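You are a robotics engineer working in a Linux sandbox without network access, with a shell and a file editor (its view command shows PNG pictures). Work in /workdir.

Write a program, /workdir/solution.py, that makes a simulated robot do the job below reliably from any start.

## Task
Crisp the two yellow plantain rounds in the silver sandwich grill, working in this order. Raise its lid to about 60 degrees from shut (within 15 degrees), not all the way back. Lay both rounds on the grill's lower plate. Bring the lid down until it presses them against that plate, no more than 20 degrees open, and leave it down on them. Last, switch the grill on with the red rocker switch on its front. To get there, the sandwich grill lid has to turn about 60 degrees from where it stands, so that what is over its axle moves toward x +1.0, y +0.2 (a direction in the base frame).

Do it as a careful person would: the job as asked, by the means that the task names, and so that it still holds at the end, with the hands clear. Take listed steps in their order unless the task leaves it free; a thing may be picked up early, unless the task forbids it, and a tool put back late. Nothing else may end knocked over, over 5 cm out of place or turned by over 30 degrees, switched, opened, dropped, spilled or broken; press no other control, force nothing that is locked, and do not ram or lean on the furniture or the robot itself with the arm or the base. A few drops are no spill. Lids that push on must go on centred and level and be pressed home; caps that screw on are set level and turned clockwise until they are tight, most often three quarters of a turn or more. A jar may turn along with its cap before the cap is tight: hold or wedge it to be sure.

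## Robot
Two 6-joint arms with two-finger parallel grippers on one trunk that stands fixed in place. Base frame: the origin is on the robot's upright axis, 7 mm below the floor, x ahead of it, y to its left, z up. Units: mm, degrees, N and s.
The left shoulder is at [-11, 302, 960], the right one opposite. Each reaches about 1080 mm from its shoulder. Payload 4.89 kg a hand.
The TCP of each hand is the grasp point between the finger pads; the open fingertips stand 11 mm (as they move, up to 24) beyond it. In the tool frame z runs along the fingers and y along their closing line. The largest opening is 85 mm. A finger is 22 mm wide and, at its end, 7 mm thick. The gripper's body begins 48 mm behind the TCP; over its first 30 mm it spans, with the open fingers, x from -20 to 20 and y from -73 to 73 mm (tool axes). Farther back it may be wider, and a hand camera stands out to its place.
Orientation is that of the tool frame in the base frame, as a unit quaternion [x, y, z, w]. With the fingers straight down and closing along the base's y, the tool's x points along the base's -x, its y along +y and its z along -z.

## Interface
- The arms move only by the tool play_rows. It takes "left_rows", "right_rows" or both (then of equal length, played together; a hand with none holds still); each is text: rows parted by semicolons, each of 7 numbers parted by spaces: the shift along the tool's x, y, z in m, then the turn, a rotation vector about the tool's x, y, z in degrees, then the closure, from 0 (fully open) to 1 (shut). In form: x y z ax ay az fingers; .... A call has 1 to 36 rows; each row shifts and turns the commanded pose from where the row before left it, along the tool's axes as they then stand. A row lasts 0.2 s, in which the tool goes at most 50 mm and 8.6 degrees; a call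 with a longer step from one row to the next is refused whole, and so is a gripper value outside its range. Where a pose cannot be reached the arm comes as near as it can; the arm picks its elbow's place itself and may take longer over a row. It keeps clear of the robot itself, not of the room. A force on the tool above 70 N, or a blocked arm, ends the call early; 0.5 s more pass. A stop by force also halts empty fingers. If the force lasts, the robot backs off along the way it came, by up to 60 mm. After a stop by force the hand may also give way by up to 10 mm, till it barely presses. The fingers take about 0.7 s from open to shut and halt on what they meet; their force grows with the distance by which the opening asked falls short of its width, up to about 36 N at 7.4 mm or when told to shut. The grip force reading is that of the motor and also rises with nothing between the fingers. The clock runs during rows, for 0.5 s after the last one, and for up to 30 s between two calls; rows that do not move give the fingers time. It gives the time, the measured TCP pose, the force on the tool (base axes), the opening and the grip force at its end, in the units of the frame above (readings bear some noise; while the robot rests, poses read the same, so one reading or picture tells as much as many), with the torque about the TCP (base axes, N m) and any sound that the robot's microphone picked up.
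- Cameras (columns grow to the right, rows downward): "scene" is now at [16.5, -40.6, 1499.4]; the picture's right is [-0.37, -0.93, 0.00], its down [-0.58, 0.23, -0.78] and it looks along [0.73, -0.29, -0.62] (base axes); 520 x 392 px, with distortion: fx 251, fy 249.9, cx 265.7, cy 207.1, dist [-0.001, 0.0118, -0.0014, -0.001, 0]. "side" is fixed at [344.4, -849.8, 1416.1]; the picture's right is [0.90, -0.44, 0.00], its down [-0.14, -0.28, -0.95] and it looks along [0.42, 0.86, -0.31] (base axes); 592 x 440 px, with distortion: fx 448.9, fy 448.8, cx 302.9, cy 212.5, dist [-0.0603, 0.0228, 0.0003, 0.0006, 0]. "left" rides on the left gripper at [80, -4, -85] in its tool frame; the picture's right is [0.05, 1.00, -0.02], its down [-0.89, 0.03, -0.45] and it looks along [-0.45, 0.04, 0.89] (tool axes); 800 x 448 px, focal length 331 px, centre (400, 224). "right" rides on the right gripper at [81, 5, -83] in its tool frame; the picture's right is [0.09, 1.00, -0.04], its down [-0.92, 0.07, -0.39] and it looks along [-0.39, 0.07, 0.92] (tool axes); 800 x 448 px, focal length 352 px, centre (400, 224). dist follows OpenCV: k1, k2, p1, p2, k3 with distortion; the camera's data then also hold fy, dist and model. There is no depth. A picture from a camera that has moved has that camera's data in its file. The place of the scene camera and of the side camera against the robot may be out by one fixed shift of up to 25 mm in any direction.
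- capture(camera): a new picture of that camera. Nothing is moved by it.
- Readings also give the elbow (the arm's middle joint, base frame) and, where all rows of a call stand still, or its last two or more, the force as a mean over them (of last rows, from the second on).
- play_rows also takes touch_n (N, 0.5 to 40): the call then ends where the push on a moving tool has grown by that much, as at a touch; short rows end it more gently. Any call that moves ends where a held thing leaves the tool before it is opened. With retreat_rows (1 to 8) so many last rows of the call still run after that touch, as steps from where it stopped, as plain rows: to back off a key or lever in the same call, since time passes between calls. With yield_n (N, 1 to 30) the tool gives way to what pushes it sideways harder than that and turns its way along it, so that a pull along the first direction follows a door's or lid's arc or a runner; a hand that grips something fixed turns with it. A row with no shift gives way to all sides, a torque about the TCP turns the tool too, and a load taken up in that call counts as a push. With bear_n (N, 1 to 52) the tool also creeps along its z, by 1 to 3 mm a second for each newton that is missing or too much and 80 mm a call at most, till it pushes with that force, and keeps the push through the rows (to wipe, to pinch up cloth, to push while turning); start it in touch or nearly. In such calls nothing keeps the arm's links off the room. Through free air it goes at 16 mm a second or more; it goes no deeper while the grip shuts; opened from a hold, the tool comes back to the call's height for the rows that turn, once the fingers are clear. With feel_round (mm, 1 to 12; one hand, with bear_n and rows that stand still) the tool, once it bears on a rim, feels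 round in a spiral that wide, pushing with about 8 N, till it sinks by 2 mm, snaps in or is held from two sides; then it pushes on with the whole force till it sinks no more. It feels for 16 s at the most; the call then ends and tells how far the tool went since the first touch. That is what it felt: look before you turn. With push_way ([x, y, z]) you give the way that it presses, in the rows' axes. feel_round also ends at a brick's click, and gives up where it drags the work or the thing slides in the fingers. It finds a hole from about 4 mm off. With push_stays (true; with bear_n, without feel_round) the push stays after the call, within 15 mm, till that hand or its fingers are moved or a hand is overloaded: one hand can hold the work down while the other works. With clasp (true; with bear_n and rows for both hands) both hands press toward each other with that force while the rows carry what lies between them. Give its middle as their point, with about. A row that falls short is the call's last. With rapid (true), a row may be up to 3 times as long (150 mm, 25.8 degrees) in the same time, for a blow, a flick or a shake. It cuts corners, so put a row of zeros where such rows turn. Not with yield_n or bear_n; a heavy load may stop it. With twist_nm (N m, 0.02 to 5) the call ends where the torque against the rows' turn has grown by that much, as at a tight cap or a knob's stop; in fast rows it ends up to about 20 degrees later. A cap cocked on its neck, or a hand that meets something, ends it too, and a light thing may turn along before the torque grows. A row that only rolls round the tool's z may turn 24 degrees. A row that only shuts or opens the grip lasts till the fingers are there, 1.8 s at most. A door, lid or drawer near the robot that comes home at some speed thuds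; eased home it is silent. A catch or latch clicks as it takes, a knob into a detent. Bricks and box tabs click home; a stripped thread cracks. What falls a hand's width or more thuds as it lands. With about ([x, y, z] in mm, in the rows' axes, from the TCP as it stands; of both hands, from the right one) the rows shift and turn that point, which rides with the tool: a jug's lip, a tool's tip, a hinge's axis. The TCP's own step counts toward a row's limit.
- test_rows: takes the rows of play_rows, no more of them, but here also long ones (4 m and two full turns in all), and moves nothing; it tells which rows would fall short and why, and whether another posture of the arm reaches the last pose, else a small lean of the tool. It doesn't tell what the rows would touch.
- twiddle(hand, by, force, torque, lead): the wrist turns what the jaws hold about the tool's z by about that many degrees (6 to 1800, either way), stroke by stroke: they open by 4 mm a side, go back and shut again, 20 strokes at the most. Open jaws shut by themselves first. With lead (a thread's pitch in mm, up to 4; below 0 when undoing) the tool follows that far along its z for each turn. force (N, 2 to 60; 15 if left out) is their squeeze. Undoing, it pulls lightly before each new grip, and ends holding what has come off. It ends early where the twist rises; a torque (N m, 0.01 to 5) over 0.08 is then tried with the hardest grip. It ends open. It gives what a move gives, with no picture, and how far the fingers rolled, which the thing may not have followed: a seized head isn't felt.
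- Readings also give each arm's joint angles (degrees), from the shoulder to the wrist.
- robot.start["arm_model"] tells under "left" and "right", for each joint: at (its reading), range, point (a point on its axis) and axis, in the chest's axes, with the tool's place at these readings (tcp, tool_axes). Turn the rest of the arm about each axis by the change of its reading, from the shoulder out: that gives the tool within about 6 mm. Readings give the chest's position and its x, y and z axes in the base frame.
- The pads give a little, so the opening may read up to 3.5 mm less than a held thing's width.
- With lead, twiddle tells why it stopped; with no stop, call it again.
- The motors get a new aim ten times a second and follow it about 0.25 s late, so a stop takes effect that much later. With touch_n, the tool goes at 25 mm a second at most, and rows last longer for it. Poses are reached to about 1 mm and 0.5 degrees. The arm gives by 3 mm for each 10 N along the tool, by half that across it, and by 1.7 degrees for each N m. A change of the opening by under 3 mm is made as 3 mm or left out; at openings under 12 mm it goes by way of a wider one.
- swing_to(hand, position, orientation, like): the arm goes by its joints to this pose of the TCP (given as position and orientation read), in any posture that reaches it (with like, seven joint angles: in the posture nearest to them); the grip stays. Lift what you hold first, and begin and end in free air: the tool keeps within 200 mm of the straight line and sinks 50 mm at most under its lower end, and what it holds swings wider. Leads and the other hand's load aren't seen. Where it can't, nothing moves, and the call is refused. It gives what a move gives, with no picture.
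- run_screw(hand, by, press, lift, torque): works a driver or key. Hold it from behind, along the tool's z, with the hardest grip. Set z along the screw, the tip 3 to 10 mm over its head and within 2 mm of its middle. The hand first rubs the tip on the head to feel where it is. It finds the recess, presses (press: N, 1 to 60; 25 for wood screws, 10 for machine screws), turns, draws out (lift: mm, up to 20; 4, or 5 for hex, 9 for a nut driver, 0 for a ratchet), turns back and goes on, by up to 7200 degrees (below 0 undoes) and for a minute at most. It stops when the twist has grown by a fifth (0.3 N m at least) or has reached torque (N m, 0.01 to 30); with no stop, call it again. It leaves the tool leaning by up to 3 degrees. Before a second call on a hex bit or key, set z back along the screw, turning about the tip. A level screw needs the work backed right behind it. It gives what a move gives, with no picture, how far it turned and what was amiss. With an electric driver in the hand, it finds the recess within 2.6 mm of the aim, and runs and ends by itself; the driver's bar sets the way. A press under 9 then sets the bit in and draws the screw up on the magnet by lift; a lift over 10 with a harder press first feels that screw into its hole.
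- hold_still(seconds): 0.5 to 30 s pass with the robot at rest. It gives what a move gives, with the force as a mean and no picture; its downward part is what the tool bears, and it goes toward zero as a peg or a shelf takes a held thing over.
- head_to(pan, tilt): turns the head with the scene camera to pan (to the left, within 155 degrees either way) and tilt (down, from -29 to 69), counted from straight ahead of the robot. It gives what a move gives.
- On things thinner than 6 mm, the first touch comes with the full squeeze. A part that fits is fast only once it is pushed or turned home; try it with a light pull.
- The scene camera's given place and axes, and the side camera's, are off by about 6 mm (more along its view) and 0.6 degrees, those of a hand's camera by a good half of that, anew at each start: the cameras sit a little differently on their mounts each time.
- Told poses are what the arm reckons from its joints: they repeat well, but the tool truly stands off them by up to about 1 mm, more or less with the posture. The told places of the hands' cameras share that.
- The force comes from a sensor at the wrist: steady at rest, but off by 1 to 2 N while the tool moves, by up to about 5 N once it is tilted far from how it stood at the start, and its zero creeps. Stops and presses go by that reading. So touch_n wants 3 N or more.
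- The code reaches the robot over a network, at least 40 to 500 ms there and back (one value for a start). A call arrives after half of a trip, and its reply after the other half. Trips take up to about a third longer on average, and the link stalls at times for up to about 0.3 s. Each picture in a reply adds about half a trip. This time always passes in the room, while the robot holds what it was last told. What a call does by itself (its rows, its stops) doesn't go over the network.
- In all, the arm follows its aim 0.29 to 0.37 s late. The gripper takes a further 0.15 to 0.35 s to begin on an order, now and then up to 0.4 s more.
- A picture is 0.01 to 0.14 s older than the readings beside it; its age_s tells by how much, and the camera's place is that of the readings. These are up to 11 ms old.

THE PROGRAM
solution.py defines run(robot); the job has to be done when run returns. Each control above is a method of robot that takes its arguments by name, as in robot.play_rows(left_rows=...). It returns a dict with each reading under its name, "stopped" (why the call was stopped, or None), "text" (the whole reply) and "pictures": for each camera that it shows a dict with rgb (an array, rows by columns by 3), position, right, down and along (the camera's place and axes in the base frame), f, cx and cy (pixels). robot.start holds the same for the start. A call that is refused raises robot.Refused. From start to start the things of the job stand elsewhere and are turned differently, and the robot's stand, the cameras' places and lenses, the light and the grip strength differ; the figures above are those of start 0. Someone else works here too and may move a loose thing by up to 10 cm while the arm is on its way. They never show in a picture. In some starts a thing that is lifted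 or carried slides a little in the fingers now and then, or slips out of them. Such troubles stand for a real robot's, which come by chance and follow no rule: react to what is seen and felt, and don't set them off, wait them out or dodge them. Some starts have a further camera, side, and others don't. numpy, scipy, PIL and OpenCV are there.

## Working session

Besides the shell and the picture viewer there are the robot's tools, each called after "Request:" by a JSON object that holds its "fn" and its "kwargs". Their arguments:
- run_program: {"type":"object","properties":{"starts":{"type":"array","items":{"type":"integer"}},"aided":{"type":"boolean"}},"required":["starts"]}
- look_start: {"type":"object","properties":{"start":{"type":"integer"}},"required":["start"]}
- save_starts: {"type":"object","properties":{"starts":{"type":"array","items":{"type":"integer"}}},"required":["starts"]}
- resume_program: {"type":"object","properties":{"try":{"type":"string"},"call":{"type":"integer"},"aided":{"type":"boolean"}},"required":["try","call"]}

Start 0 reads:
clock: 0.0
left_position: [381.6, 69.5, 1313.9]
left_orientation: [0.0, 1.0, 0.0, 0.0]
left_force: [0.0, 0.0, 0.0]
left_wrist_torque: [0.0, 0.0, 0.0]
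left_finger_gap: 85.2
left_grip_force: 0.0
left_joint angles: [31.1, 0.5, 0.0, 63.6, 64.1, 90.0, 31.1]
left_elbow: [60.1, 412.0, 1385.1]
right_position: [333.2, -197.3, 1314.1]
right_orientation: [-0.001, 1.0, 0.0, 0.0]
right_force: [0.0, 0.0, 0.0]
right_wrist_torque: [0.0, 0.0, 0.0]
right_finger_gap: 85.2
right_grip_force: 0.1
right_joint angles: [16.8, -16.1, 0.0, 77.5, 61.3, 89.9, 16.7]
right_elbow: [-54.9, -447.1, 1368.0]
chest position: [0.1, -0.0, 960.1]
chest axes: [[1.0, -0.0001, 0.0], [0.0001, 1.0, 0.0], [0.0, 0.0, 1.0]]
head pan, tilt: [-21.6, 38.4]
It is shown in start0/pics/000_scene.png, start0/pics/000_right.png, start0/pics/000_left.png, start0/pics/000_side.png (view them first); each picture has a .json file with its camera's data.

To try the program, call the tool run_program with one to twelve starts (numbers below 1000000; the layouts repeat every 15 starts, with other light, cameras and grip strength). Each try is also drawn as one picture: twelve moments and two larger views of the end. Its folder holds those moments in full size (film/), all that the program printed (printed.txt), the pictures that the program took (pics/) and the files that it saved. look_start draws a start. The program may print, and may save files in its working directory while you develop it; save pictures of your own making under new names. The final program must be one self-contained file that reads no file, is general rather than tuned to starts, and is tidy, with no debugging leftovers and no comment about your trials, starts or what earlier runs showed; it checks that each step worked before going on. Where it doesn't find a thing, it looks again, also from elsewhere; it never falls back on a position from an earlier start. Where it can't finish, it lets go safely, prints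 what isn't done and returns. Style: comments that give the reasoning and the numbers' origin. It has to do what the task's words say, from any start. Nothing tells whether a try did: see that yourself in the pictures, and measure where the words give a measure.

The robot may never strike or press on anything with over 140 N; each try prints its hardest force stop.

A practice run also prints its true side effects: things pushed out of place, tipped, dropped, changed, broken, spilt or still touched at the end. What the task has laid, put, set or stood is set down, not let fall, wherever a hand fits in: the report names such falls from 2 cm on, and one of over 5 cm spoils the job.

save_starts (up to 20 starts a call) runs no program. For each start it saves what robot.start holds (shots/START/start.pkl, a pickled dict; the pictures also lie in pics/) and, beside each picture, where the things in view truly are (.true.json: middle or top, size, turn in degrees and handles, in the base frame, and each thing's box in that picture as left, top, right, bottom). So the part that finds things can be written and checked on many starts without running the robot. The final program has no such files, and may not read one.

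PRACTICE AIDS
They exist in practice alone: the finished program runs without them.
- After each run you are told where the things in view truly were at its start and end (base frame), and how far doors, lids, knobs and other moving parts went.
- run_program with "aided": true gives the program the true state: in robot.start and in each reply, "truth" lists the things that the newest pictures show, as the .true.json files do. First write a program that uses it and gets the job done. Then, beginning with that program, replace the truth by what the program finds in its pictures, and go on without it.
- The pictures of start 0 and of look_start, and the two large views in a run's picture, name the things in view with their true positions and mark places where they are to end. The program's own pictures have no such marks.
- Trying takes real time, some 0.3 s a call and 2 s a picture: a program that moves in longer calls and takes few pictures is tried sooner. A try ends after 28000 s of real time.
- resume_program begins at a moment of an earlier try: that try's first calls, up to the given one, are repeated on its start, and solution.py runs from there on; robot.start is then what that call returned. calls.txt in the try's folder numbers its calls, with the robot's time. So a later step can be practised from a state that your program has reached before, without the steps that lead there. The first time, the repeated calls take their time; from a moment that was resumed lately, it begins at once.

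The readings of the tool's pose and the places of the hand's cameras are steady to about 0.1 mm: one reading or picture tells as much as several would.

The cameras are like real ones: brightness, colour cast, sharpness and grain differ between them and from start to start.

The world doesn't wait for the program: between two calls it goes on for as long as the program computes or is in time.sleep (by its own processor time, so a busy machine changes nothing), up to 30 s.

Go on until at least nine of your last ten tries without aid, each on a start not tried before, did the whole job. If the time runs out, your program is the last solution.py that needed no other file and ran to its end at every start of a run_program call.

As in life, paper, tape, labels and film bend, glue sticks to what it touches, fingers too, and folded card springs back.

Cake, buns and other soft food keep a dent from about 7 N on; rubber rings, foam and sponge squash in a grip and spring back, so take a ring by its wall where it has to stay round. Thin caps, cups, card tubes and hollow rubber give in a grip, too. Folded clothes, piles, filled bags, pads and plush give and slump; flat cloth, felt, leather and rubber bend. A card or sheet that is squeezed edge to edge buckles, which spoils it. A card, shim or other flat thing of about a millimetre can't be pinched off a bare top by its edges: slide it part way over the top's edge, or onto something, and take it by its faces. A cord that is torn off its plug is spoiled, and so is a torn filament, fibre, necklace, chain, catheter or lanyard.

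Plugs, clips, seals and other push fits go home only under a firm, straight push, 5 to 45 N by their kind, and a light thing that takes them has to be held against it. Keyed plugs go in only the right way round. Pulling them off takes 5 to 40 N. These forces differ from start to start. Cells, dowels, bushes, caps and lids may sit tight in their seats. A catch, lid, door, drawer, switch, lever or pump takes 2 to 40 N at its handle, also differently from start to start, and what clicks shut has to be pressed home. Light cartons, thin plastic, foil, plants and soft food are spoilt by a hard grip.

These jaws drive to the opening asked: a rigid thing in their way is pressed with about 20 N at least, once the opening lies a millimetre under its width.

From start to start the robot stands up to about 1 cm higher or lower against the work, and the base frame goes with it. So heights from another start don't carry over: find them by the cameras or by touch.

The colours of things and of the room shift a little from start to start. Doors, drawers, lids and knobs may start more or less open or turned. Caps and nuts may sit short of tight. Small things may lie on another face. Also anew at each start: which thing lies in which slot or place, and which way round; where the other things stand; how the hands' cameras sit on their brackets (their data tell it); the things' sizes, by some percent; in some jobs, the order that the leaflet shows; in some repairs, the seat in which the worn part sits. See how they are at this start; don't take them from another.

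```bash
cd /workdir; ls -laR . | head -50; cat start0/pics/*.json; nproc; python3 -c "import cv2, scipy, numpy; print(cv2.__version__, scipy.__version__, numpy.__version__)"; pip list 2>/dev/null
```

```text
.:
total 16
drwxr-xr-x  4 agent agent 4096 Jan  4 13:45 .
drwxr-xr-x 22 root  root  4096 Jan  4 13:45 ..
drwxr-xr-x  2 agent agent 4096 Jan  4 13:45 pics
drwxr-xr-x  3 agent agent 4096 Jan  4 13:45 start0

./pics:
total 8
drwxr-xr-x 2 agent agent 4096 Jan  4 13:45 .
drwxr-xr-x 4 agent agent 4096 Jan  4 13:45 ..

./start0:
total 12
drwxr-xr-x 3 agent agent 4096 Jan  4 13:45 .
drwxr-xr-x 4 agent agent 4096 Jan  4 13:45 ..
drwxr-xr-x 2 agent agent 4096 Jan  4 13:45 pics

./start0/pics:
total 1660
drwxr-xr-x 2 agent agent   4096 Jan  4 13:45 .
drwxr-xr-x 3 agent agent   4096 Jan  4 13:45 ..
-rw-r--r-- 1 agent agent    194 Jan  1  1970 000_left.json
-rw-r--r-- 1 agent agent 525510 Jan  1  1970 000_left.png
-rw-r--r-- 1 agent agent    197 Jan  1  1970 000_right.json
-rw-r--r-- 1 agent agent 428251 Jan  1  1970 000_right.png
-rw-r--r-- 1 agent agent    273 Jan  1  1970 000_scene.json
-rw-r--r-- 1 agent agent 309531 Jan  1  1970 000_scene.png
-rw-r--r-- 1 agent agent    272 Jan  1  1970 000_side.json
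-rw-r--r-- 1 agent agent 405240 Jan  1  1970 000_side.png
{"position": [302.3, 65.0, 1398.6], "right": [-0.0505, 0.9984, 0.0231], "down": [0.892, 0.0348, 0.4506], "along": [0.4491, 0.0433, -0.8924], "f": 331.4, "cx": 400.0, "cy": 224.0, "age_s": 0.046}{"position": [253.3, -192.1, 1396.5], "right": [-0.0879, 0.9954, 0.0358], "down": [0.9188, 0.0671, 0.3891], "along": [0.3849, 0.0671, -0.9205], "f": 352.1, "cx": 400.0, "cy": 224.0, "age_s": 0.022}{"position": [16.5, -40.6, 1499.4], "right": [-0.3687, -0.9296, 0.0], "down": [-0.5776, 0.2291, -0.7835], "along": [0.7283, -0.2889, -0.6214], "f": 251.0, "cx": 265.7, "cy": 207.1, "fy": 249.9, "dist": [-0.001, 0.0118, -0.0014, -0.001, 0], "model": "radial", "age_s": 0.02}{"position": [344.4, -849.8, 1416.1], "right": [0.8994, -0.437, 0.0], "down": [-0.1355, -0.2788, -0.9507], "along": [0.4155, 0.8551, -0.31], "f": 448.9, "cx": 302.9, "cy": 212.5, "fy": 448.8, "dist": [-0.0603, 0.0228, 0.0003, 0.0006, 0], "model": "radial", "age_s": 0.042}2
4.12.0 1.16.1 2.3.5
```

View /workdir/start0/pics/000_scene.png

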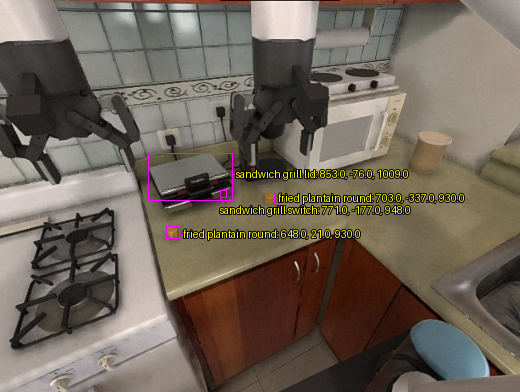

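View /workdir/start0/pics/000_right.png

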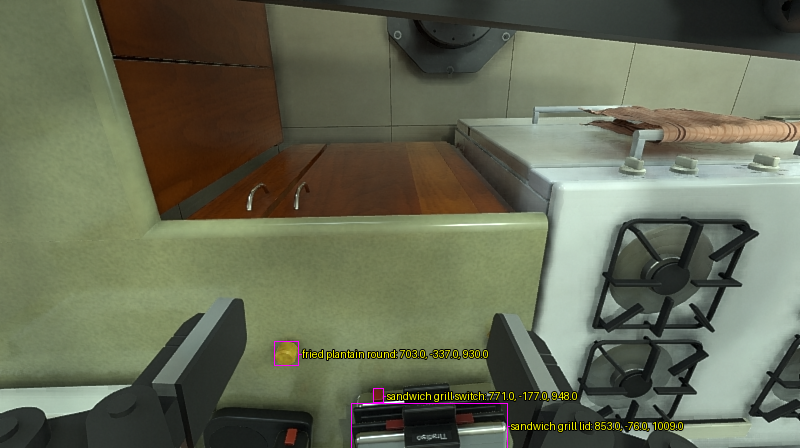

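View /workdir/start0/pics/000_left.png

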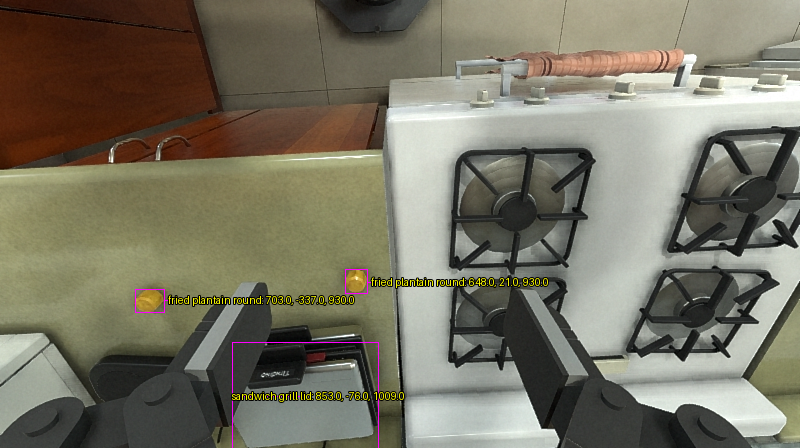

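View /workdir/start0/pics/000_side.png

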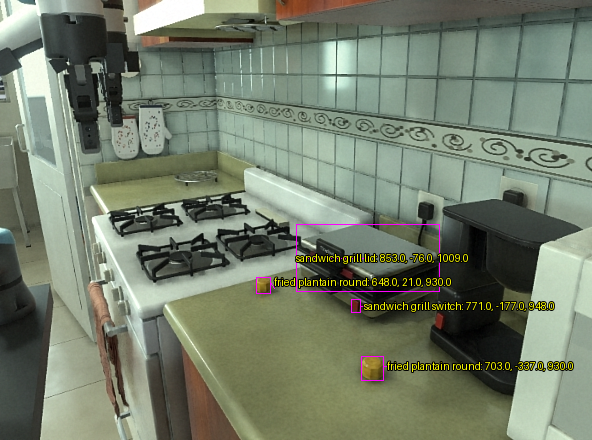

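Request:
{"fn": "save_starts", "kwargs": {"starts": [0,1,2,3,4,5,6,7,8,9,10,11,12,13,14,15,16,17,18,19]}}

```text
shots/0: start.pkl, pics/000_scene.true.json, pics/000_right.true.json, pics/000_left.true.json, pics/000_side.true.json
shots/1: start.pkl, pics/000_scene.true.json, pics/000_right.true.json, pics/000_left.true.json, pics/000_side.true.json
shots/2: start.pkl, pics/000_scene.true.json, pics/000_right.true.json, pics/000_left.true.json, pics/000_side.true.json
shots/3: start.pkl, pics/000_scene.true.json, pics/000_right.true.json, pics/000_left.true.json, pics/000_side.true.json
shots/4: start.pkl, pics/000_scene.true.json, pics/000_right.true.json, pics/000_left.true.json, pics/000_side.true.json
shots/5: start.pkl, pics/000_scene.true.json, pics/000_right.true.json, pics/000_left.true.json, pics/000_side.true.json
shots/6: start.pkl, pics/000_scene.true.json, pics/000_right.true.json, pics/000_left.true.json, pics/000_side.true.json
shots/7: start.pkl, pics/000_scene.true.json, pics/000_right.true.json, pics/000_left.true.json, pics/000_side.true.json
shots/8: start.pkl, pics/000_scene.true.json, pics/000_right.true.json, pics/000_left.true.json, pics/000_side.true.json
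shots/9: start.pkl, pics/000_scene.true.json, pics/000_right.true.json, pics/000_left.true.json, pics/000_side.true.json
shots/10: start.pkl, pics/000_scene.true.json, pics/000_right.true.json, pics/000_left.true.json, pics/000_side.true.json
shots/11: start.pkl, pics/000_scene.true.json, pics/000_right.true.json, pics/000_left.true.json, pics/000_side.true.json
shots/12: start.pkl, pics/000_scene.true.json, pics/000_right.true.json, pics/000_left.true.json, pics/000_side.true.json
shots/13: start.pkl, pics/000_scene.true.json, pics/000_right.true.json, pics/000_left.true.json, pics/000_side.true.json
shots/14: start.pkl, pics/000_scene.true.json, pics/000_right.true.json, pics/000_left.true.json, pics/000_side.true.json
shots/15: start.pkl, pics/000_scene.true.json, pics/000_right.true.json, pics/000_left.true.json, pics/000_side.true.json
shots/16: start.pkl, pics/000_scene.true.json, pics/000_right.true.json, pics/000_left.true.json, pics/000_side.true.json
shots/17: start.pkl, pics/000_scene.true.json, pics/000_right.true.json, pics/000_left.true.json, pics/000_side.true.json
shots/18: start.pkl, pics/000_scene.true.json, pics/000_right.true.json, pics/000_left.true.json, pics/000_side.true.json
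shots/19: start.pkl, pics/000_scene.true.json, pics/000_right.true.json, pics/000_left.true.json, pics/000_side.true.json
```

```bash
cd /workdir; ls shots/0 shots/0/pics; cat shots/0/pics/000_scene.true.json; echo; python3 -c "
import pickle
d=pickle.load(open('shots/0/start.pkl','rb'))
for k,v in d.items():
    if k=='pictures':
        for c,p in v.items(): print(c,{a:(b if a!='rgb' else b.shape) for a,b in p.items()})
    else: print(repr(k),repr(v))
"
```

```text
shots/0:
pics
start.pkl

shots/0/pics:
000_left.json
000_left.png
000_left.true.json
000_right.json
000_right.png
000_right.true.json
000_scene.json
000_scene.png
000_scene.true.json
000_side.json
000_side.png
000_side.true.json
{"time_s": 0.0, "things": [{"name": "sandwich grill lid", "centre": [853.0, -76.0, 1009.0], "handles": [[734.0, -97.0, 1007.0]], "moves": "turns", "axis": [-0.17, 0.99, 0.0], "pivot": [966.0, -56.0, 992.0], "now": -0.0, "shut_open": [0.0, 100.0], "box": [148, 153, 232, 200]}, {"name": "fried plantain round", "centre": [703.0, -337.0, 930.0], "size": [35.0, 36.0, 26.0], "yaw": -4.0, "tilt": 0, "foot_top_z": [917.0, 943.0], "box": [265, 193, 274, 203]}, {"name": "fried plantain round", "centre": [648.0, 21.0, 930.0], "size": [36.0, 37.0, 26.0], "yaw": -90.0, "tilt": 0, "foot_top_z": [917.0, 943.0], "box": [166, 226, 179, 238]}, {"name": "sandwich grill switch", "centre": [771.0, -177.0, 948.0], "moves": "turns", "axis": [0.17, -0.99, 0.0], "pivot": [772.0, -176.0, 947.0], "now": -7.0, "shut_open": [-7.0, 7.0], "box": [220, 190, 226, 197]}]}
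'stopped' None
'text' 'clock: 0.0\nleft_position: [381.6, 69.5, 1313.9]\nleft_orientation: [0.0, 1.0, 0.0, 0.0]\nleft_force: [0.0, 0.0, 0.0]\nleft_wrist_torque: [0.0, 0.0, 0.0]\nleft_finger_gap: 85.2\nleft_grip_force: 0.0\nleft_joint angles: [31.1, 0.5, 0.0, 63.6, 64.1, 90.0, 31.1]\nleft_elbow: [60.1, 412.0, 1385.1]\nright_position: [333.2, -197.3, 1314.1]\nright_orientation: [-0.001, 1.0, 0.0, 0.0]\nright_force: [0.0, 0.0, 0.0]\nright_wrist_torque: [0.0, 0.0, 0.0]\nright_finger_gap: 85.2\nright_grip_force: 0.1\nright_joint angles: [16.8, -16.1, 0.0, 77.5, 61.3, 89.9, 16.7]\nright_elbow: [-54.9, -447.1, 1368.0]\nchest position: [0.1, -0.0, 960.1]\nchest axes: [[1.0, -0.0001, 0.0], [0.0001, 1.0, 0.0], [0.0, 0.0, 1.0]]\nhead pan, tilt: [-21.6, 38.4]'
'clock' 0.0
'left_position' [381.6, 69.5, 1313.9]
'left_orientation' [0.0, 1.0, 0.0, 0.0]
'left_force' [0.0, 0.0, 0.0]
'left_wrist_torque' [0.0, 0.0, 0.0]
'left_finger_gap' 85.2
'left_grip_force' 0.0
'left_joint angles' [31.1, 0.5, 0.0, 63.6, 64.1, 90.0, 31.1]
'left_elbow' [60.1, 412.0, 1385.1]
'right_position' [333.2, -197.3, 1314.1]
'right_orientation' [-0.001, 1.0, 0.0, 0.0]
'right_force' [0.0, 0.0, 0.0]
'right_wrist_torque' [0.0, 0.0, 0.0]
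'right_finger_gap' 85.2
'right_grip_force' 0.1
'right_joint angles' [16.8, -16.1, 0.0, 77.5, 61.3, 89.9, 16.7]
'right_elbow' [-54.9, -447.1, 1368.0]
'chest position' [0.1, -0.0, 960.1]
'chest axes' [[1.0, -0.0001, 0.0], [0.0001, 1.0, 0.0], [0.0, 0.0, 1.0]]
'head pan, tilt' [-21.6, 38.4]
scene {'position': array([  16.5,  -40.6, 1499.4]), 'right': array([-0.3687, -0.9296,  0.    ]), 'down': array([-0.5776,  0.2291, -0.7835]), 'along': array([ 0.7283, -0.2889, -0.6214]), 'f': 251.0, 'cx': 265.7, 'cy': 207.1, 'fy': 249.9, 'dist': array([-0.001 ,  0.0118, -0.0014, -0.001 ,  0.    ]), 'model': 'radial', 'age_s': 0.02, 'rgb': (392, 520, 3)}
right {'position': array([ 253.3, -192.1, 1396.5]), 'right': array([-0.0879,  0.9954,  0.0358]), 'down': array([0.9188, 0.0671, 0.3891]), 'along': array([ 0.3849,  0.0671, -0.9205]), 'f': 352.1, 'cx': 400.0, 'cy': 224.0, 'age_s': 0.022, 'rgb': (448, 800, 3)}
left {'position': array([ 302.3,   65. , 1398.6]), 'right': array([-0.0505,  0.9984,  0.0231]), 'down': array([0.892 , 0.0348, 0.4506]), 'along': array([ 0.4491,  0.0433, -0.8924]), 'f': 331.4, 'cx': 400.0, 'cy': 224.0, 'age_s': 0.046, 'rgb': (448, 800, 3)}
side {'position': array([ 344.4, -849.8, 1416.1]), 'right': array([ 0.8994, -0.437 ,  0.    ]), 'down': array([-0.1355, -0.2788, -0.9507]), 'along': array([ 0.4155,  0.8551, -0.31  ]), 'f': 448.9, 'cx': 302.9, 'cy': 212.5, 'fy': 448.8, 'dist': array([-0.0603,  0.0228,  0.0003,  0.0006,  0.    ]), 'model': 'radial', 'age_s': 0.042, 'rgb': (440, 592, 3)}
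'arm_model' {'left': {'at': [31.09, 0.52, 0.0, 63.6, 64.07, 90.01, 31.1], 'range': [[-170.0, 170.0], [-95.0, 112.0], [0.0, 0.0], [2.0, 164.0], [-66.0, 273.0], [-170.0, 170.0], [-175.0, 175.0]], 'point': [[60.0, 420.0, 0.0], [-11.3, 301.8, 0.0], [-11.3, 301.8, 0.0], [59.7, 412.0, 425.0], [361.7, 229.9, 596.1], [296.1, 121.1, 596.1], [381.7, 69.6, 496.0]], 'axis': [[0.0, 0.0, -1.0], [0.5164, 0.8563, 0.0], [0.0, 0.0, 0.0], [0.5164, 0.8563, 0.0], [-0.5164, -0.8563, 0.0], [0.8563, -0.5164, -0.0008], [0.0005, -0.0006, 1.0]], 'slides': [False, False, False, False, False, False, False], 'tcp': [381.6, 69.6, 354.0], 'tool_axes': [[-1.0, -0.0002, 0.0005], [-0.0002, 1.0, 0.0006], [-0.0005, 0.0006, -1.0]]}, 'right': {'at': [16.8, -16.11, 0.0, 77.46, 61.34, 89.95, 16.71], 'range': [[-170.0, 170.0], [-95.0, 112.0], [0.0, 0.0], [2.0, 164.0], [-66.0, 273.0], [-170.0, 170.0], [-175.0, 175.0]], 'point': [[60.0, -420.0, 0.0], [20.1, -287.9, 0.0], [20.1, -287.9, 0.0], [-54.9, -447.4, 408.3], [274.4, -348.0, 596.3], [237.7, -226.4, 596.3], [333.4, -197.4, 496.3]], 'axis': [[0.0, 0.0, 1.0], [-0.289, 0.9573, 0.0], [0.0, 0.0, 0.0], [-0.289, 0.9573, 0.0], [0.289, -0.9573, 0.0], [-0.9573, -0.289, 0.0001], [-0.0004, 0.0008, -1.0]], 'slides': [False, False, False, False, False, False, False], 'tcp': [333.3, -197.3, 354.2], 'tool_axes': [[-1.0, -0.0015, 0.0004], [-0.0015, 1.0, 0.0008], [-0.0004, 0.0008, -1.0]]}}
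```

```bash
cd /workdir; python3 -c "
import pickle,json,glob
for s in range(20):
    d=pickle.load(open(f'shots/{s}/start.pkl','rb'))
    print(s,list(d['pictures']),d['left_position'],d['right_position'],d['head pan, tilt'],d['chest position'])
    seen={}
    for f in glob.glob(f'shots/{s}/pics/*.true.json'):
        t=json.load(open(f))
        for th in (t if isinstance(t,list) else t['things']):
            th=dict(th); th.pop('box',None)
            seen[json.dumps(th)]=1
    for k in sorted(seen): print('   ',k)
"
```

```text
0 ['scene', 'right', 'left', 'side'] [381.6, 69.5, 1313.9] [333.2, -197.3, 1314.1] [-21.6, 38.4] [0.1, -0.0, 960.1]
    {"name": "fried plantain round", "centre": [648.0, 21.0, 930.0], "size": [36.0, 37.0, 26.0], "yaw": -90.0, "tilt": 0, "foot_top_z": [917.0, 943.0]}
    {"name": "fried plantain round", "centre": [703.0, -337.0, 930.0], "size": [35.0, 36.0, 26.0], "yaw": -4.0, "tilt": 0, "foot_top_z": [917.0, 943.0]}
    {"name": "sandwich grill lid", "centre": [853.0, -76.0, 1009.0], "handles": [[734.0, -97.0, 1007.0]], "moves": "turns", "axis": [-0.17, 0.99, 0.0], "pivot": [966.0, -56.0, 992.0], "now": -0.0, "shut_open": [0.0, 100.0]}
    {"name": "sandwich grill switch", "centre": [771.0, -177.0, 948.0], "moves": "turns", "axis": [0.17, -0.99, 0.0], "pivot": [772.0, -176.0, 947.0], "now": -7.0, "shut_open": [-7.0, 7.0]}
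1 ['scene', 'right', 'left', 'side'] [388.3, 4.3, 1299.7] [366.6, -301.3, 1299.4] [-8.6, 34.7] [-0.0, 0.2, 960.2]
    {"name": "fried plantain round", "centre": [524.0, -381.0, 916.0], "size": [35.0, 36.0, 26.0], "yaw": -39.0, "tilt": 0, "foot_top_z": [903.0, 929.0]}
    {"name": "fried plantain round", "centre": [637.0, -306.0, 916.0], "size": [36.0, 37.0, 26.0], "yaw": 127.0, "tilt": 0, "foot_top_z": [903.0, 929.0]}
    {"name": "sandwich grill lid", "centre": [873.0, -200.0, 995.0], "handles": [[752.0, -210.0, 993.0]], "moves": "turns", "axis": [-0.09, 1.0, 0.0], "pivot": [988.0, -190.0, 978.0], "now": -0.0, "shut_open": [0.0, 100.0]}
    {"name": "sandwich grill switch", "centre": [782.0, -293.0, 933.0], "moves": "turns", "axis": [0.09, -1.0, 0.0], "pivot": [784.0, -293.0, 933.0], "now": -7.0, "shut_open": [-7.0, 7.0]}
2 ['scene', 'right', 'left', 'side'] [377.1, 90.9, 1307.2] [343.7, -326.4, 1344.1] [-16.1, 34.9] [-0.1, -0.0, 959.9]
    {"name": "fried plantain round", "centre": [473.0, -221.0, 923.0], "size": [35.0, 36.0, 26.0], "yaw": 32.0, "tilt": 0, "foot_top_z": [910.0, 936.0]}
    {"name": "fried plantain round", "centre": [494.0, -380.0, 923.0], "size": [36.0, 37.0, 26.0], "yaw": 156.0, "tilt": 0, "foot_top_z": [910.0, 936.0]}
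    {"name": "front right burner cap", "centre": [503.0, 226.0, 922.0], "size": [60.0, 60.0, 6.0], "yaw": -89.0, "tilt": 0, "foot_top_z": [919.0, 925.0]}
    {"name": "front right burner grate", "centre": [503.0, 226.0, 924.0], "size": [209.0, 209.0, 37.0], "yaw": -89.0, "tilt": 0, "foot_top_z": [905.0, 942.0]}
    {"name": "sandwich grill lid", "centre": [832.0, -137.0, 1002.0], "handles": [[712.0, -150.0, 1000.0]], "moves": "turns", "axis": [-0.11, 0.99, 0.0], "pivot": [946.0, -124.0, 985.0], "now": -0.0, "shut_open": [0.0, 100.0]}
    {"name": "sandwich grill switch", "centre": [743.0, -232.0, 940.0], "moves": "turns", "axis": [0.11, -0.99, 0.0], "pivot": [745.0, -231.0, 940.0], "now": -7.0, "shut_open": [-7.0, 7.0]}
3 ['scene', 'right', 'left', 'side'] [380.3, 77.4, 1316.7] [317.1, -223.4, 1337.7] [-18.6, 28.8] [-0.1, -0.0, 960.0]
    {"name": "fried plantain round", "centre": [597.0, -528.0, 933.0], "size": [35.0, 36.0, 26.0], "yaw": 54.0, "tilt": 0, "foot_top_z": [920.0, 946.0]}
    {"name": "fried plantain round", "centre": [611.0, -155.0, 933.0], "size": [36.0, 37.0, 26.0], "yaw": 99.0, "tilt": 0, "foot_top_z": [920.0, 946.0]}
    {"name": "front right burner cap", "centre": [490.0, 216.0, 932.0], "size": [60.0, 60.0, 6.0], "yaw": -83.0, "tilt": 0, "foot_top_z": [929.0, 935.0]}
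    {"name": "front right burner grate", "centre": [490.0, 216.0, 933.0], "size": [209.0, 209.0, 37.0], "yaw": -83.0, "tilt": 0, "foot_top_z": [915.0, 952.0]}
    {"name": "sandwich grill lid", "centre": [830.0, -136.0, 1011.0], "handles": [[710.0, -153.0, 1010.0]], "moves": "turns", "axis": [-0.14, 0.99, 0.0], "pivot": [944.0, -119.0, 995.0], "now": -0.0, "shut_open": [0.0, 100.0]}
    {"name": "sandwich grill switch", "centre": [744.0, -234.0, 950.0], "moves": "turns", "axis": [0.14, -0.99, 0.0], "pivot": [746.0, -234.0, 950.0], "now": -7.0, "shut_open": [-7.0, 7.0]}
4 ['scene', 'right', 'left', 'side'] [383.2, 61.6, 1308.7] [313.3, -228.7, 1356.2] [-17.5, 30.1] [-0.2, 0.1, 960.0]
    {"name": "fried plantain round", "centre": [506.0, -401.0, 925.0], "size": [36.0, 37.0, 26.0], "yaw": 124.0, "tilt": 0, "foot_top_z": [912.0, 938.0]}
    {"name": "fried plantain round", "centre": [642.0, -188.0, 925.0], "size": [35.0, 36.0, 26.0], "yaw": 27.0, "tilt": 0, "foot_top_z": [912.0, 938.0]}
    {"name": "front right burner cap", "centre": [517.0, 229.0, 924.0], "size": [60.0, 60.0, 6.0], "yaw": -82.0, "tilt": 0, "foot_top_z": [921.0, 927.0]}
    {"name": "front right burner grate", "centre": [517.0, 229.0, 925.0], "size": [209.0, 209.0, 37.0], "yaw": -82.0, "tilt": 0, "foot_top_z": [907.0, 944.0]}
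    {"name": "sandwich grill lid", "centre": [850.0, -135.0, 1003.0], "handles": [[730.0, -151.0, 1002.0]], "moves": "turns", "axis": [-0.13, 0.99, 0.0], "pivot": [964.0, -121.0, 987.0], "now": -0.0, "shut_open": [0.0, 100.0]}
    {"name": "sandwich grill switch", "centre": [763.0, -232.0, 942.0], "moves": "turns", "axis": [0.13, -0.99, 0.0], "pivot": [764.0, -232.0, 942.0], "now": -7.0, "shut_open": [-7.0, 7.0]}
5 ['scene', 'right', 'left', 'side'] [374.8, 100.9, 1360.3] [344.9, -177.9, 1310.5] [1.8, 40.9] [0.0, -0.1, 960.1]
    {"name": "fried plantain round", "centre": [552.0, 24.0, 926.0], "size": [36.0, 37.0, 26.0], "yaw": 24.0, "tilt": 0, "foot_top_z": [913.0, 939.0]}
    {"name": "fried plantain round", "centre": [677.0, -245.0, 926.0], "size": [35.0, 36.0, 26.0], "yaw": -63.0, "tilt": 0, "foot_top_z": [913.0, 939.0]}
    {"name": "sandwich grill lid", "centre": [820.0, -78.0, 1005.0], "handles": [[701.0, -102.0, 1003.0]], "moves": "turns", "axis": [-0.19, 0.98, 0.0], "pivot": [933.0, -56.0, 988.0], "now": -0.0, "shut_open": [0.0, 100.0]}
    {"name": "sandwich grill switch", "centre": [740.0, -181.0, 943.0], "moves": "turns", "axis": [0.19, -0.98, 0.0], "pivot": [741.0, -180.0, 943.0], "now": -7.0, "shut_open": [-7.0, 7.0]}
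6 ['scene', 'right', 'left', 'side'] [383.0, 62.0, 1306.7] [375.9, -287.6, 1307.5] [-10.8, 38.6] [-0.0, -0.0, 960.1]
    {"name": "fried plantain round", "centre": [556.0, -230.0, 923.0], "size": [36.0, 37.0, 26.0], "yaw": 93.0, "tilt": 0, "foot_top_z": [910.0, 936.0]}
    {"name": "fried plantain round", "centre": [618.0, -372.0, 923.0], "size": [35.0, 36.0, 26.0], "yaw": -1.0, "tilt": 0, "foot_top_z": [910.0, 936.0]}
    {"name": "sandwich grill lid", "centre": [882.0, -72.0, 1001.0], "handles": [[763.0, -90.0, 1000.0]], "moves": "turns", "axis": [-0.16, 0.99, 0.0], "pivot": [996.0, -54.0, 985.0], "now": -0.0, "shut_open": [0.0, 100.0]}
    {"name": "sandwich grill switch", "centre": [798.0, -171.0, 940.0], "moves": "turns", "axis": [0.16, -0.99, 0.0], "pivot": [799.0, -171.0, 940.0], "now": -7.0, "shut_open": [-7.0, 7.0]}
7 ['scene', 'right', 'left', 'side'] [386.4, 36.2, 1311.9] [326.8, -207.9, 1312.2] [-18.7, 35.4] [0.2, -0.1, 960.1]
    {"name": "fried plantain round", "centre": [489.0, -271.0, 928.0], "size": [35.0, 36.0, 26.0], "yaw": 170.0, "tilt": 0, "foot_top_z": [915.0, 941.0]}
    {"name": "fried plantain round", "centre": [595.0, -1.0, 928.0], "size": [36.0, 37.0, 26.0], "yaw": -28.0, "tilt": 0, "foot_top_z": [915.0, 941.0]}
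    {"name": "sandwich grill lid", "centre": [860.0, -157.0, 1006.0], "handles": [[739.0, -163.0, 1005.0]], "moves": "turns", "axis": [-0.05, 1.0, 0.0], "pivot": [975.0, -151.0, 990.0], "now": -0.0, "shut_open": [0.0, 100.0]}
    {"name": "sandwich grill switch", "centre": [766.0, -247.0, 945.0], "moves": "turns", "axis": [0.05, -1.0, 0.0], "pivot": [768.0, -247.0, 945.0], "now": -7.0, "shut_open": [-7.0, 7.0]}
8 ['scene', 'right', 'left', 'side'] [384.4, 54.3, 1312.2] [376.1, -288.8, 1335.9] [-16.9, 42.3] [-0.0, -0.1, 959.9]
    {"name": "fried plantain round", "centre": [587.0, -368.0, 928.0], "size": [36.0, 37.0, 26.0], "yaw": 145.0, "tilt": 0, "foot_top_z": [915.0, 941.0]}
    {"name": "fried plantain round", "centre": [635.0, -559.0, 928.0], "size": [35.0, 36.0, 26.0], "yaw": 13.0, "tilt": 0, "foot_top_z": [915.0, 941.0]}
    {"name": "front right burner cap", "centre": [505.0, 231.0, 927.0], "size": [60.0, 60.0, 6.0], "yaw": -82.0, "tilt": 0, "foot_top_z": [924.0, 930.0]}
    {"name": "front right burner grate", "centre": [505.0, 231.0, 929.0], "size": [209.0, 209.0, 37.0], "yaw": -82.0, "tilt": 0, "foot_top_z": [910.0, 947.0]}
    {"name": "hood light switch", "centre": [681.0, 162.0, 1622.0], "moves": "turns", "axis": [0.1, -0.99, 0.0], "pivot": [682.0, 162.0, 1622.0], "now": -7.0, "shut_open": [-7.0, 7.0]}
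    {"name": "sandwich grill lid", "centre": [851.0, -112.0, 1007.0], "handles": [[732.0, -133.0, 1005.0]], "moves": "turns", "axis": [-0.17, 0.99, 0.0], "pivot": [964.0, -93.0, 990.0], "now": -0.0, "shut_open": [0.0, 100.0]}
    {"name": "sandwich grill switch", "centre": [768.0, -213.0, 945.0], "moves": "turns", "axis": [0.17, -0.99, 0.0], "pivot": [770.0, -213.0, 945.0], "now": -7.0, "shut_open": [-7.0, 7.0]}
9 ['scene', 'right', 'left', 'side'] [386.1, 38.2, 1304.0] [352.4, -317.6, 1304.2] [-21.7, 36.0] [0.1, -0.0, 960.2]
    {"name": "fried plantain round", "centre": [507.0, -275.0, 920.0], "size": [35.0, 36.0, 26.0], "yaw": 115.0, "tilt": 0, "foot_top_z": [907.0, 933.0]}
    {"name": "fried plantain round", "centre": [576.0, -265.0, 920.0], "size": [36.0, 37.0, 26.0], "yaw": -81.0, "tilt": 0, "foot_top_z": [907.0, 933.0]}
    {"name": "sandwich grill lid", "centre": [835.0, -139.0, 999.0], "handles": [[714.0, -145.0, 997.0]], "moves": "turns", "axis": [-0.05, 1.0, 0.0], "pivot": [950.0, -133.0, 982.0], "now": -0.0, "shut_open": [0.0, 100.0]}
    {"name": "sandwich grill switch", "centre": [741.0, -229.0, 938.0], "moves": "turns", "axis": [0.05, -1.0, 0.0], "pivot": [743.0, -229.0, 937.0], "now": -7.0, "shut_open": [-7.0, 7.0]}
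10 ['scene', 'right', 'left', 'side'] [386.8, 33.3, 1310.1] [351.0, -319.1, 1356.3] [-19.8, 35.4] [-0.1, 0.0, 960.0]
    {"name": "fried plantain round", "centre": [448.0, -419.0, 926.0], "size": [35.0, 36.0, 26.0], "yaw": 2.0, "tilt": 0, "foot_top_z": [913.0, 939.0]}
    {"name": "fried plantain round", "centre": [580.0, -245.0, 926.0], "size": [36.0, 37.0, 26.0], "yaw": 138.0, "tilt": 0, "foot_top_z": [913.0, 939.0]}
    {"name": "sandwich grill lid", "centre": [822.0, -126.0, 1005.0], "handles": [[701.0, -137.0, 1003.0]], "moves": "turns", "axis": [-0.09, 1.0, 0.0], "pivot": [936.0, -115.0, 988.0], "now": -0.0, "shut_open": [0.0, 100.0]}
    {"name": "sandwich grill switch", "centre": [732.0, -220.0, 943.0], "moves": "turns", "axis": [0.09, -1.0, 0.0], "pivot": [733.0, -220.0, 943.0], "now": -7.0, "shut_open": [-7.0, 7.0]}
11 ['scene', 'right', 'left', 'side'] [387.4, -2.7, 1345.1] [343.8, -326.3, 1371.1] [-29.7, 26.0] [-0.0, 0.1, 960.0]
    {"name": "fried plantain round", "centre": [468.0, -524.0, 919.0], "size": [35.0, 36.0, 26.0], "yaw": 177.0, "tilt": 0, "foot_top_z": [906.0, 932.0]}
    {"name": "fried plantain round", "centre": [592.0, -519.0, 919.0], "size": [36.0, 37.0, 26.0], "yaw": 65.0, "tilt": 0, "foot_top_z": [906.0, 932.0]}
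    {"name": "sandwich grill lid", "centre": [805.0, -262.0, 998.0], "handles": [[684.0, -256.0, 996.0]], "moves": "turns", "axis": [0.04, 1.0, 0.0], "pivot": [920.0, -267.0, 981.0], "now": -0.0, "shut_open": [0.0, 100.0]}
    {"name": "sandwich grill switch", "centre": [702.0, -342.0, 936.0], "moves": "turns", "axis": [-0.04, -1.0, 0.0], "pivot": [704.0, -342.0, 936.0], "now": -7.0, "shut_open": [-7.0, 7.0]}
12 ['scene', 'right', 'left', 'side'] [387.7, -2.6, 1339.7] [368.2, -298.3, 1309.8] [-10.1, 32.7] [-0.0, -0.2, 959.9]
    {"name": "fried plantain round", "centre": [561.0, -356.0, 926.0], "size": [35.0, 36.0, 26.0], "yaw": -32.0, "tilt": 0, "foot_top_z": [913.0, 939.0]}
    {"name": "fried plantain round", "centre": [583.0, -193.0, 926.0], "size": [36.0, 37.0, 26.0], "yaw": -72.0, "tilt": 0, "foot_top_z": [913.0, 939.0]}
    {"name": "hood light switch", "centre": [685.0, 85.0, 1620.0], "moves": "turns", "axis": [-0.06, -1.0, 0.0], "pivot": [686.0, 85.0, 1620.0], "now": -7.0, "shut_open": [-7.0, 7.0]}
    {"name": "sandwich grill lid", "centre": [808.0, -213.0, 1004.0], "handles": [[687.0, -215.0, 1003.0]], "moves": "turns", "axis": [-0.01, 1.0, 0.0], "pivot": [923.0, -212.0, 988.0], "now": -0.0, "shut_open": [0.0, 100.0]}
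    {"name": "sandwich grill switch", "centre": [710.0, -299.0, 943.0], "moves": "turns", "axis": [0.01, -1.0, 0.0], "pivot": [712.0, -299.0, 943.0], "now": -7.0, "shut_open": [-7.0, 7.0]}
13 ['scene', 'right', 'left', 'side'] [379.8, 79.7, 1303.3] [394.2, -263.9, 1303.2] [-17.0, 29.3] [0.0, -0.3, 960.1]
    {"name": "fried plantain round", "centre": [523.0, -297.0, 919.0], "size": [36.0, 37.0, 26.0], "yaw": 116.0, "tilt": 0, "foot_top_z": [906.0, 932.0]}
    {"name": "fried plantain round", "centre": [613.0, -312.0, 919.0], "size": [35.0, 36.0, 26.0], "yaw": -92.0, "tilt": 0, "foot_top_z": [906.0, 932.0]}
    {"name": "front right burner cap", "centre": [466.0, 201.0, 918.0], "size": [60.0, 60.0, 6.0], "yaw": -84.0, "tilt": 180, "foot_top_z": [915.0, 921.0]}
    {"name": "front right burner grate", "centre": [466.0, 201.0, 920.0], "size": [209.0, 209.0, 37.0], "yaw": -84.0, "tilt": 0, "foot_top_z": [901.0, 938.0]}
    {"name": "sandwich grill lid", "centre": [803.0, -148.0, 998.0], "handles": [[683.0, -166.0, 996.0]], "moves": "turns", "axis": [-0.14, 0.99, 0.0], "pivot": [917.0, -132.0, 981.0], "now": -0.0, "shut_open": [0.0, 100.0]}
    {"name": "sandwich grill switch", "centre": [718.0, -247.0, 936.0], "moves": "turns", "axis": [0.14, -0.99, 0.0], "pivot": [719.0, -247.0, 936.0], "now": -7.0, "shut_open": [-7.0, 7.0]}
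14 ['scene', 'right', 'left', 'side'] [386.1, 41.1, 1337.5] [349.9, -319.8, 1350.7] [-14.4, 38.2] [0.1, -0.1, 960.1]
    {"name": "fried plantain round", "centre": [718.0, -401.0, 916.0], "size": [36.0, 37.0, 26.0], "yaw": -8.0, "tilt": 0, "foot_top_z": [903.0, 929.0]}
    {"name": "fried plantain round", "centre": [748.0, -554.0, 916.0], "size": [35.0, 36.0, 26.0], "yaw": 117.0, "tilt": 0, "foot_top_z": [903.0, 929.0]}
    {"name": "hood light switch", "centre": [716.0, 133.0, 1610.0], "moves": "turns", "axis": [0.09, -1.0, 0.0], "pivot": [718.0, 133.0, 1610.0], "now": -7.0, "shut_open": [-7.0, 7.0]}
    {"name": "sandwich grill lid", "centre": [883.0, -144.0, 994.0], "handles": [[763.0, -163.0, 993.0]], "moves": "turns", "axis": [-0.16, 0.99, 0.0], "pivot": [996.0, -126.0, 978.0], "now": -0.0, "shut_open": [0.0, 100.0]}
    {"name": "sandwich grill switch", "centre": [799.0, -243.0, 933.0], "moves": "turns", "axis": [0.16, -0.99, 0.0], "pivot": [800.0, -243.0, 933.0], "now": -7.0, "shut_open": [-7.0, 7.0]}
15 ['scene', 'right', 'left', 'side'] [375.6, 99.9, 1314.1] [343.2, -182.2, 1313.8] [-16.6, 36.1] [0.0, 0.1, 960.0]
    {"name": "fried plantain round", "centre": [648.0, 21.0, 930.0], "size": [36.0, 37.0, 26.0], "yaw": -90.0, "tilt": 0, "foot_top_z": [917.0, 943.0]}
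    {"name": "fried plantain round", "centre": [703.0, -337.0, 930.0], "size": [35.0, 36.0, 26.0], "yaw": -4.0, "tilt": 0, "foot_top_z": [917.0, 943.0]}
    {"name": "front right burner cap", "centre": [511.0, 274.0, 929.0], "size": [60.0, 60.0, 6.0], "yaw": -86.0, "tilt": 0, "foot_top_z": [926.0, 932.0]}
    {"name": "front right burner grate", "centre": [511.0, 275.0, 931.0], "size": [209.0, 209.0, 37.0], "yaw": -86.0, "tilt": 0, "foot_top_z": [912.0, 949.0]}
    {"name": "sandwich grill lid", "centre": [853.0, -76.0, 1009.0], "handles": [[734.0, -97.0, 1007.0]], "moves": "turns", "axis": [-0.17, 0.99, 0.0], "pivot": [966.0, -56.0, 992.0], "now": -0.0, "shut_open": [0.0, 100.0]}
    {"name": "sandwich grill switch", "centre": [771.0, -177.0, 948.0], "moves": "turns", "axis": [0.17, -0.99, 0.0], "pivot": [772.0, -176.0, 947.0], "now": -7.0, "shut_open": [-7.0, 7.0]}
16 ['scene', 'right', 'left', 'side'] [383.4, 59.7, 1299.7] [371.6, -294.1, 1299.8] [-31.0, 42.9] [-0.0, 0.0, 960.0]
    {"name": "fried plantain round", "centre": [524.0, -381.0, 916.0], "size": [35.0, 36.0, 26.0], "yaw": -39.0, "tilt": 0, "foot_top_z": [903.0, 929.0]}
    {"name": "fried plantain round", "centre": [637.0, -306.0, 916.0], "size": [36.0, 37.0, 26.0], "yaw": 127.0, "tilt": 0, "foot_top_z": [903.0, 929.0]}
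    {"name": "front right burner cap", "centre": [552.0, 181.0, 915.0], "size": [60.0, 60.0, 6.0], "yaw": -90.0, "tilt": 0, "foot_top_z": [912.0, 918.0]}
    {"name": "front right burner grate", "centre": [552.0, 181.0, 917.0], "size": [209.0, 209.0, 37.0], "yaw": -90.0, "tilt": 0, "foot_top_z": [898.0, 935.0]}
    {"name": "sandwich grill lid", "centre": [873.0, -200.0, 995.0], "handles": [[752.0, -210.0, 993.0]], "moves": "turns", "axis": [-0.09, 1.0, 0.0], "pivot": [988.0, -190.0, 978.0], "now": -0.0, "shut_open": [0.0, 100.0]}
    {"name": "sandwich grill switch", "centre": [782.0, -293.0, 933.0], "moves": "turns", "axis": [0.09, -1.0, 0.0], "pivot": [784.0, -293.0, 933.0], "now": -7.0, "shut_open": [-7.0, 7.0]}
17 ['scene', 'right', 'left', 'side'] [379.8, 78.9, 1307.2] [356.3, -313.3, 1307.1] [-16.1, 33.8] [-0.0, -0.1, 959.9]
    {"name": "fried plantain round", "centre": [473.0, -221.0, 923.0], "size": [35.0, 36.0, 26.0], "yaw": 32.0, "tilt": 0, "foot_top_z": [910.0, 936.0]}
    {"name": "fried plantain round", "centre": [494.0, -380.0, 923.0], "size": [36.0, 37.0, 26.0], "yaw": 156.0, "tilt": 0, "foot_top_z": [910.0, 936.0]}
    {"name": "front right burner cap", "centre": [503.0, 226.0, 922.0], "size": [60.0, 60.0, 6.0], "yaw": -89.0, "tilt": 0, "foot_top_z": [919.0, 925.0]}
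    {"name": "front right burner grate", "centre": [503.0, 226.0, 924.0], "size": [209.0, 209.0, 37.0], "yaw": -89.0, "tilt": 0, "foot_top_z": [905.0, 942.0]}
    {"name": "sandwich grill lid", "centre": [832.0, -137.0, 1002.0], "handles": [[712.0, -150.0, 1000.0]], "moves": "turns", "axis": [-0.11, 0.99, 0.0], "pivot": [946.0, -124.0, 985.0], "now": -0.0, "shut_open": [0.0, 100.0]}
    {"name": "sandwich grill switch", "centre": [743.0, -232.0, 940.0], "moves": "turns", "axis": [0.11, -0.99, 0.0], "pivot": [745.0, -231.0, 940.0], "now": -7.0, "shut_open": [-7.0, 7.0]}
18 ['scene', 'right', 'left', 'side'] [385.9, 43.2, 1340.7] [323.5, -214.5, 1316.5] [-19.6, 31.9] [0.2, -0.2, 959.9]
    {"name": "fried plantain round", "centre": [597.0, -528.0, 933.0], "size": [35.0, 36.0, 26.0], "yaw": 54.0, "tilt": 0, "foot_top_z": [920.0, 946.0]}
    {"name": "fried plantain round", "centre": [611.0, -155.0, 933.0], "size": [36.0, 37.0, 26.0], "yaw": 99.0, "tilt": 0, "foot_top_z": [920.0, 946.0]}
    {"name": "sandwich grill lid", "centre": [830.0, -136.0, 1011.0], "handles": [[710.0, -153.0, 1010.0]], "moves": "turns", "axis": [-0.14, 0.99, 0.0], "pivot": [944.0, -119.0, 995.0], "now": -0.0, "shut_open": [0.0, 100.0]}
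    {"name": "sandwich grill switch", "centre": [744.0, -234.0, 950.0], "moves": "turns", "axis": [0.14, -0.99, 0.0], "pivot": [746.0, -234.0, 950.0], "now": -7.0, "shut_open": [-7.0, 7.0]}
19 ['scene', 'right', 'left', 'side'] [387.5, 20.1, 1331.1] [325.6, -210.5, 1308.7] [-21.3, 35.2] [0.1, -0.0, 959.9]
    {"name": "fried plantain round", "centre": [506.0, -401.0, 925.0], "size": [36.0, 37.0, 26.0], "yaw": 124.0, "tilt": 0, "foot_top_z": [912.0, 938.0]}
    {"name": "fried plantain round", "centre": [642.0, -188.0, 925.0], "size": [35.0, 36.0, 26.0], "yaw": 27.0, "tilt": 0, "foot_top_z": [912.0, 938.0]}
    {"name": "hood light switch", "centre": [692.0, 147.0, 1619.0], "moves": "turns", "axis": [0.06, -1.0, 0.0], "pivot": [694.0, 147.0, 1619.0], "now": -7.0, "shut_open": [-7.0, 7.0]}
    {"name": "sandwich grill lid", "centre": [850.0, -135.0, 1003.0], "handles": [[730.0, -151.0, 1002.0]], "moves": "turns", "axis": [-0.13, 0.99, 0.0], "pivot": [964.0, -121.0, 987.0], "now": -0.0, "shut_open": [0.0, 100.0]}
    {"name": "sandwich grill switch", "centre": [763.0, -232.0, 942.0], "moves": "turns", "axis": [0.13, -0.99, 0.0], "pivot": [764.0, -232.0, 942.0], "now": -7.0, "shut_open": [-7.0, 7.0]}
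```

```bash
cd /workdir; mkdir -p dev; cat > dev/mont.py <<'E'
import sys,numpy as np,cv2
def mont(ims,cols,out,scale=1,labels=None):
    ims=[cv2.resize(i,None,fx=scale,fy=scale,interpolation=cv2.INTER_CUBIC if scale>1 else cv2.INTER_AREA) for i in ims]
    h=max(i.shape[0] for i in ims);w=max(i.shape[1] for i in ims)
    rows=(len(ims)+cols-1)//cols
    M=np.zeros((rows*h,cols*w,3),np.uint8)
    for k,i in enumerate(ims):
        r,c=divmod(k,cols); i=np.ascontiguousarray(i)
        if labels: cv2.putText(i,str(labels[k]),(4,16),0,0.55,(0,255,255),1,cv2.LINE_AA)
        M[r*h:r*h+i.shape[0],c*w:c*w+i.shape[1]]=i
    cv2.imwrite(out,M)
if __name__=='__main__':
    out,cols,scale=sys.argv[1],int(sys.argv[2]),float(sys.argv[3])
    mont([cv2.imread(f) for f in sys.argv[4:]],cols,out,scale,[f[-34:] for f in sys.argv[4:]])
E
python3 dev/mont.py pics/m_scene.png 4 1 $(for s in $(seq 0 14); do echo shots/$s/pics/000_scene.png; done)
python3 dev/mont.py pics/m_side.png 4 0.85 $(for s in $(seq 0 14); do echo shots/$s/pics/000_side.png; done)
python3 dev/mont.py pics/m_right.png 3 0.8 $(for s in $(seq 0 14); do echo shots/$s/pics/000_right.png; done)
```

```text
(no output)
```

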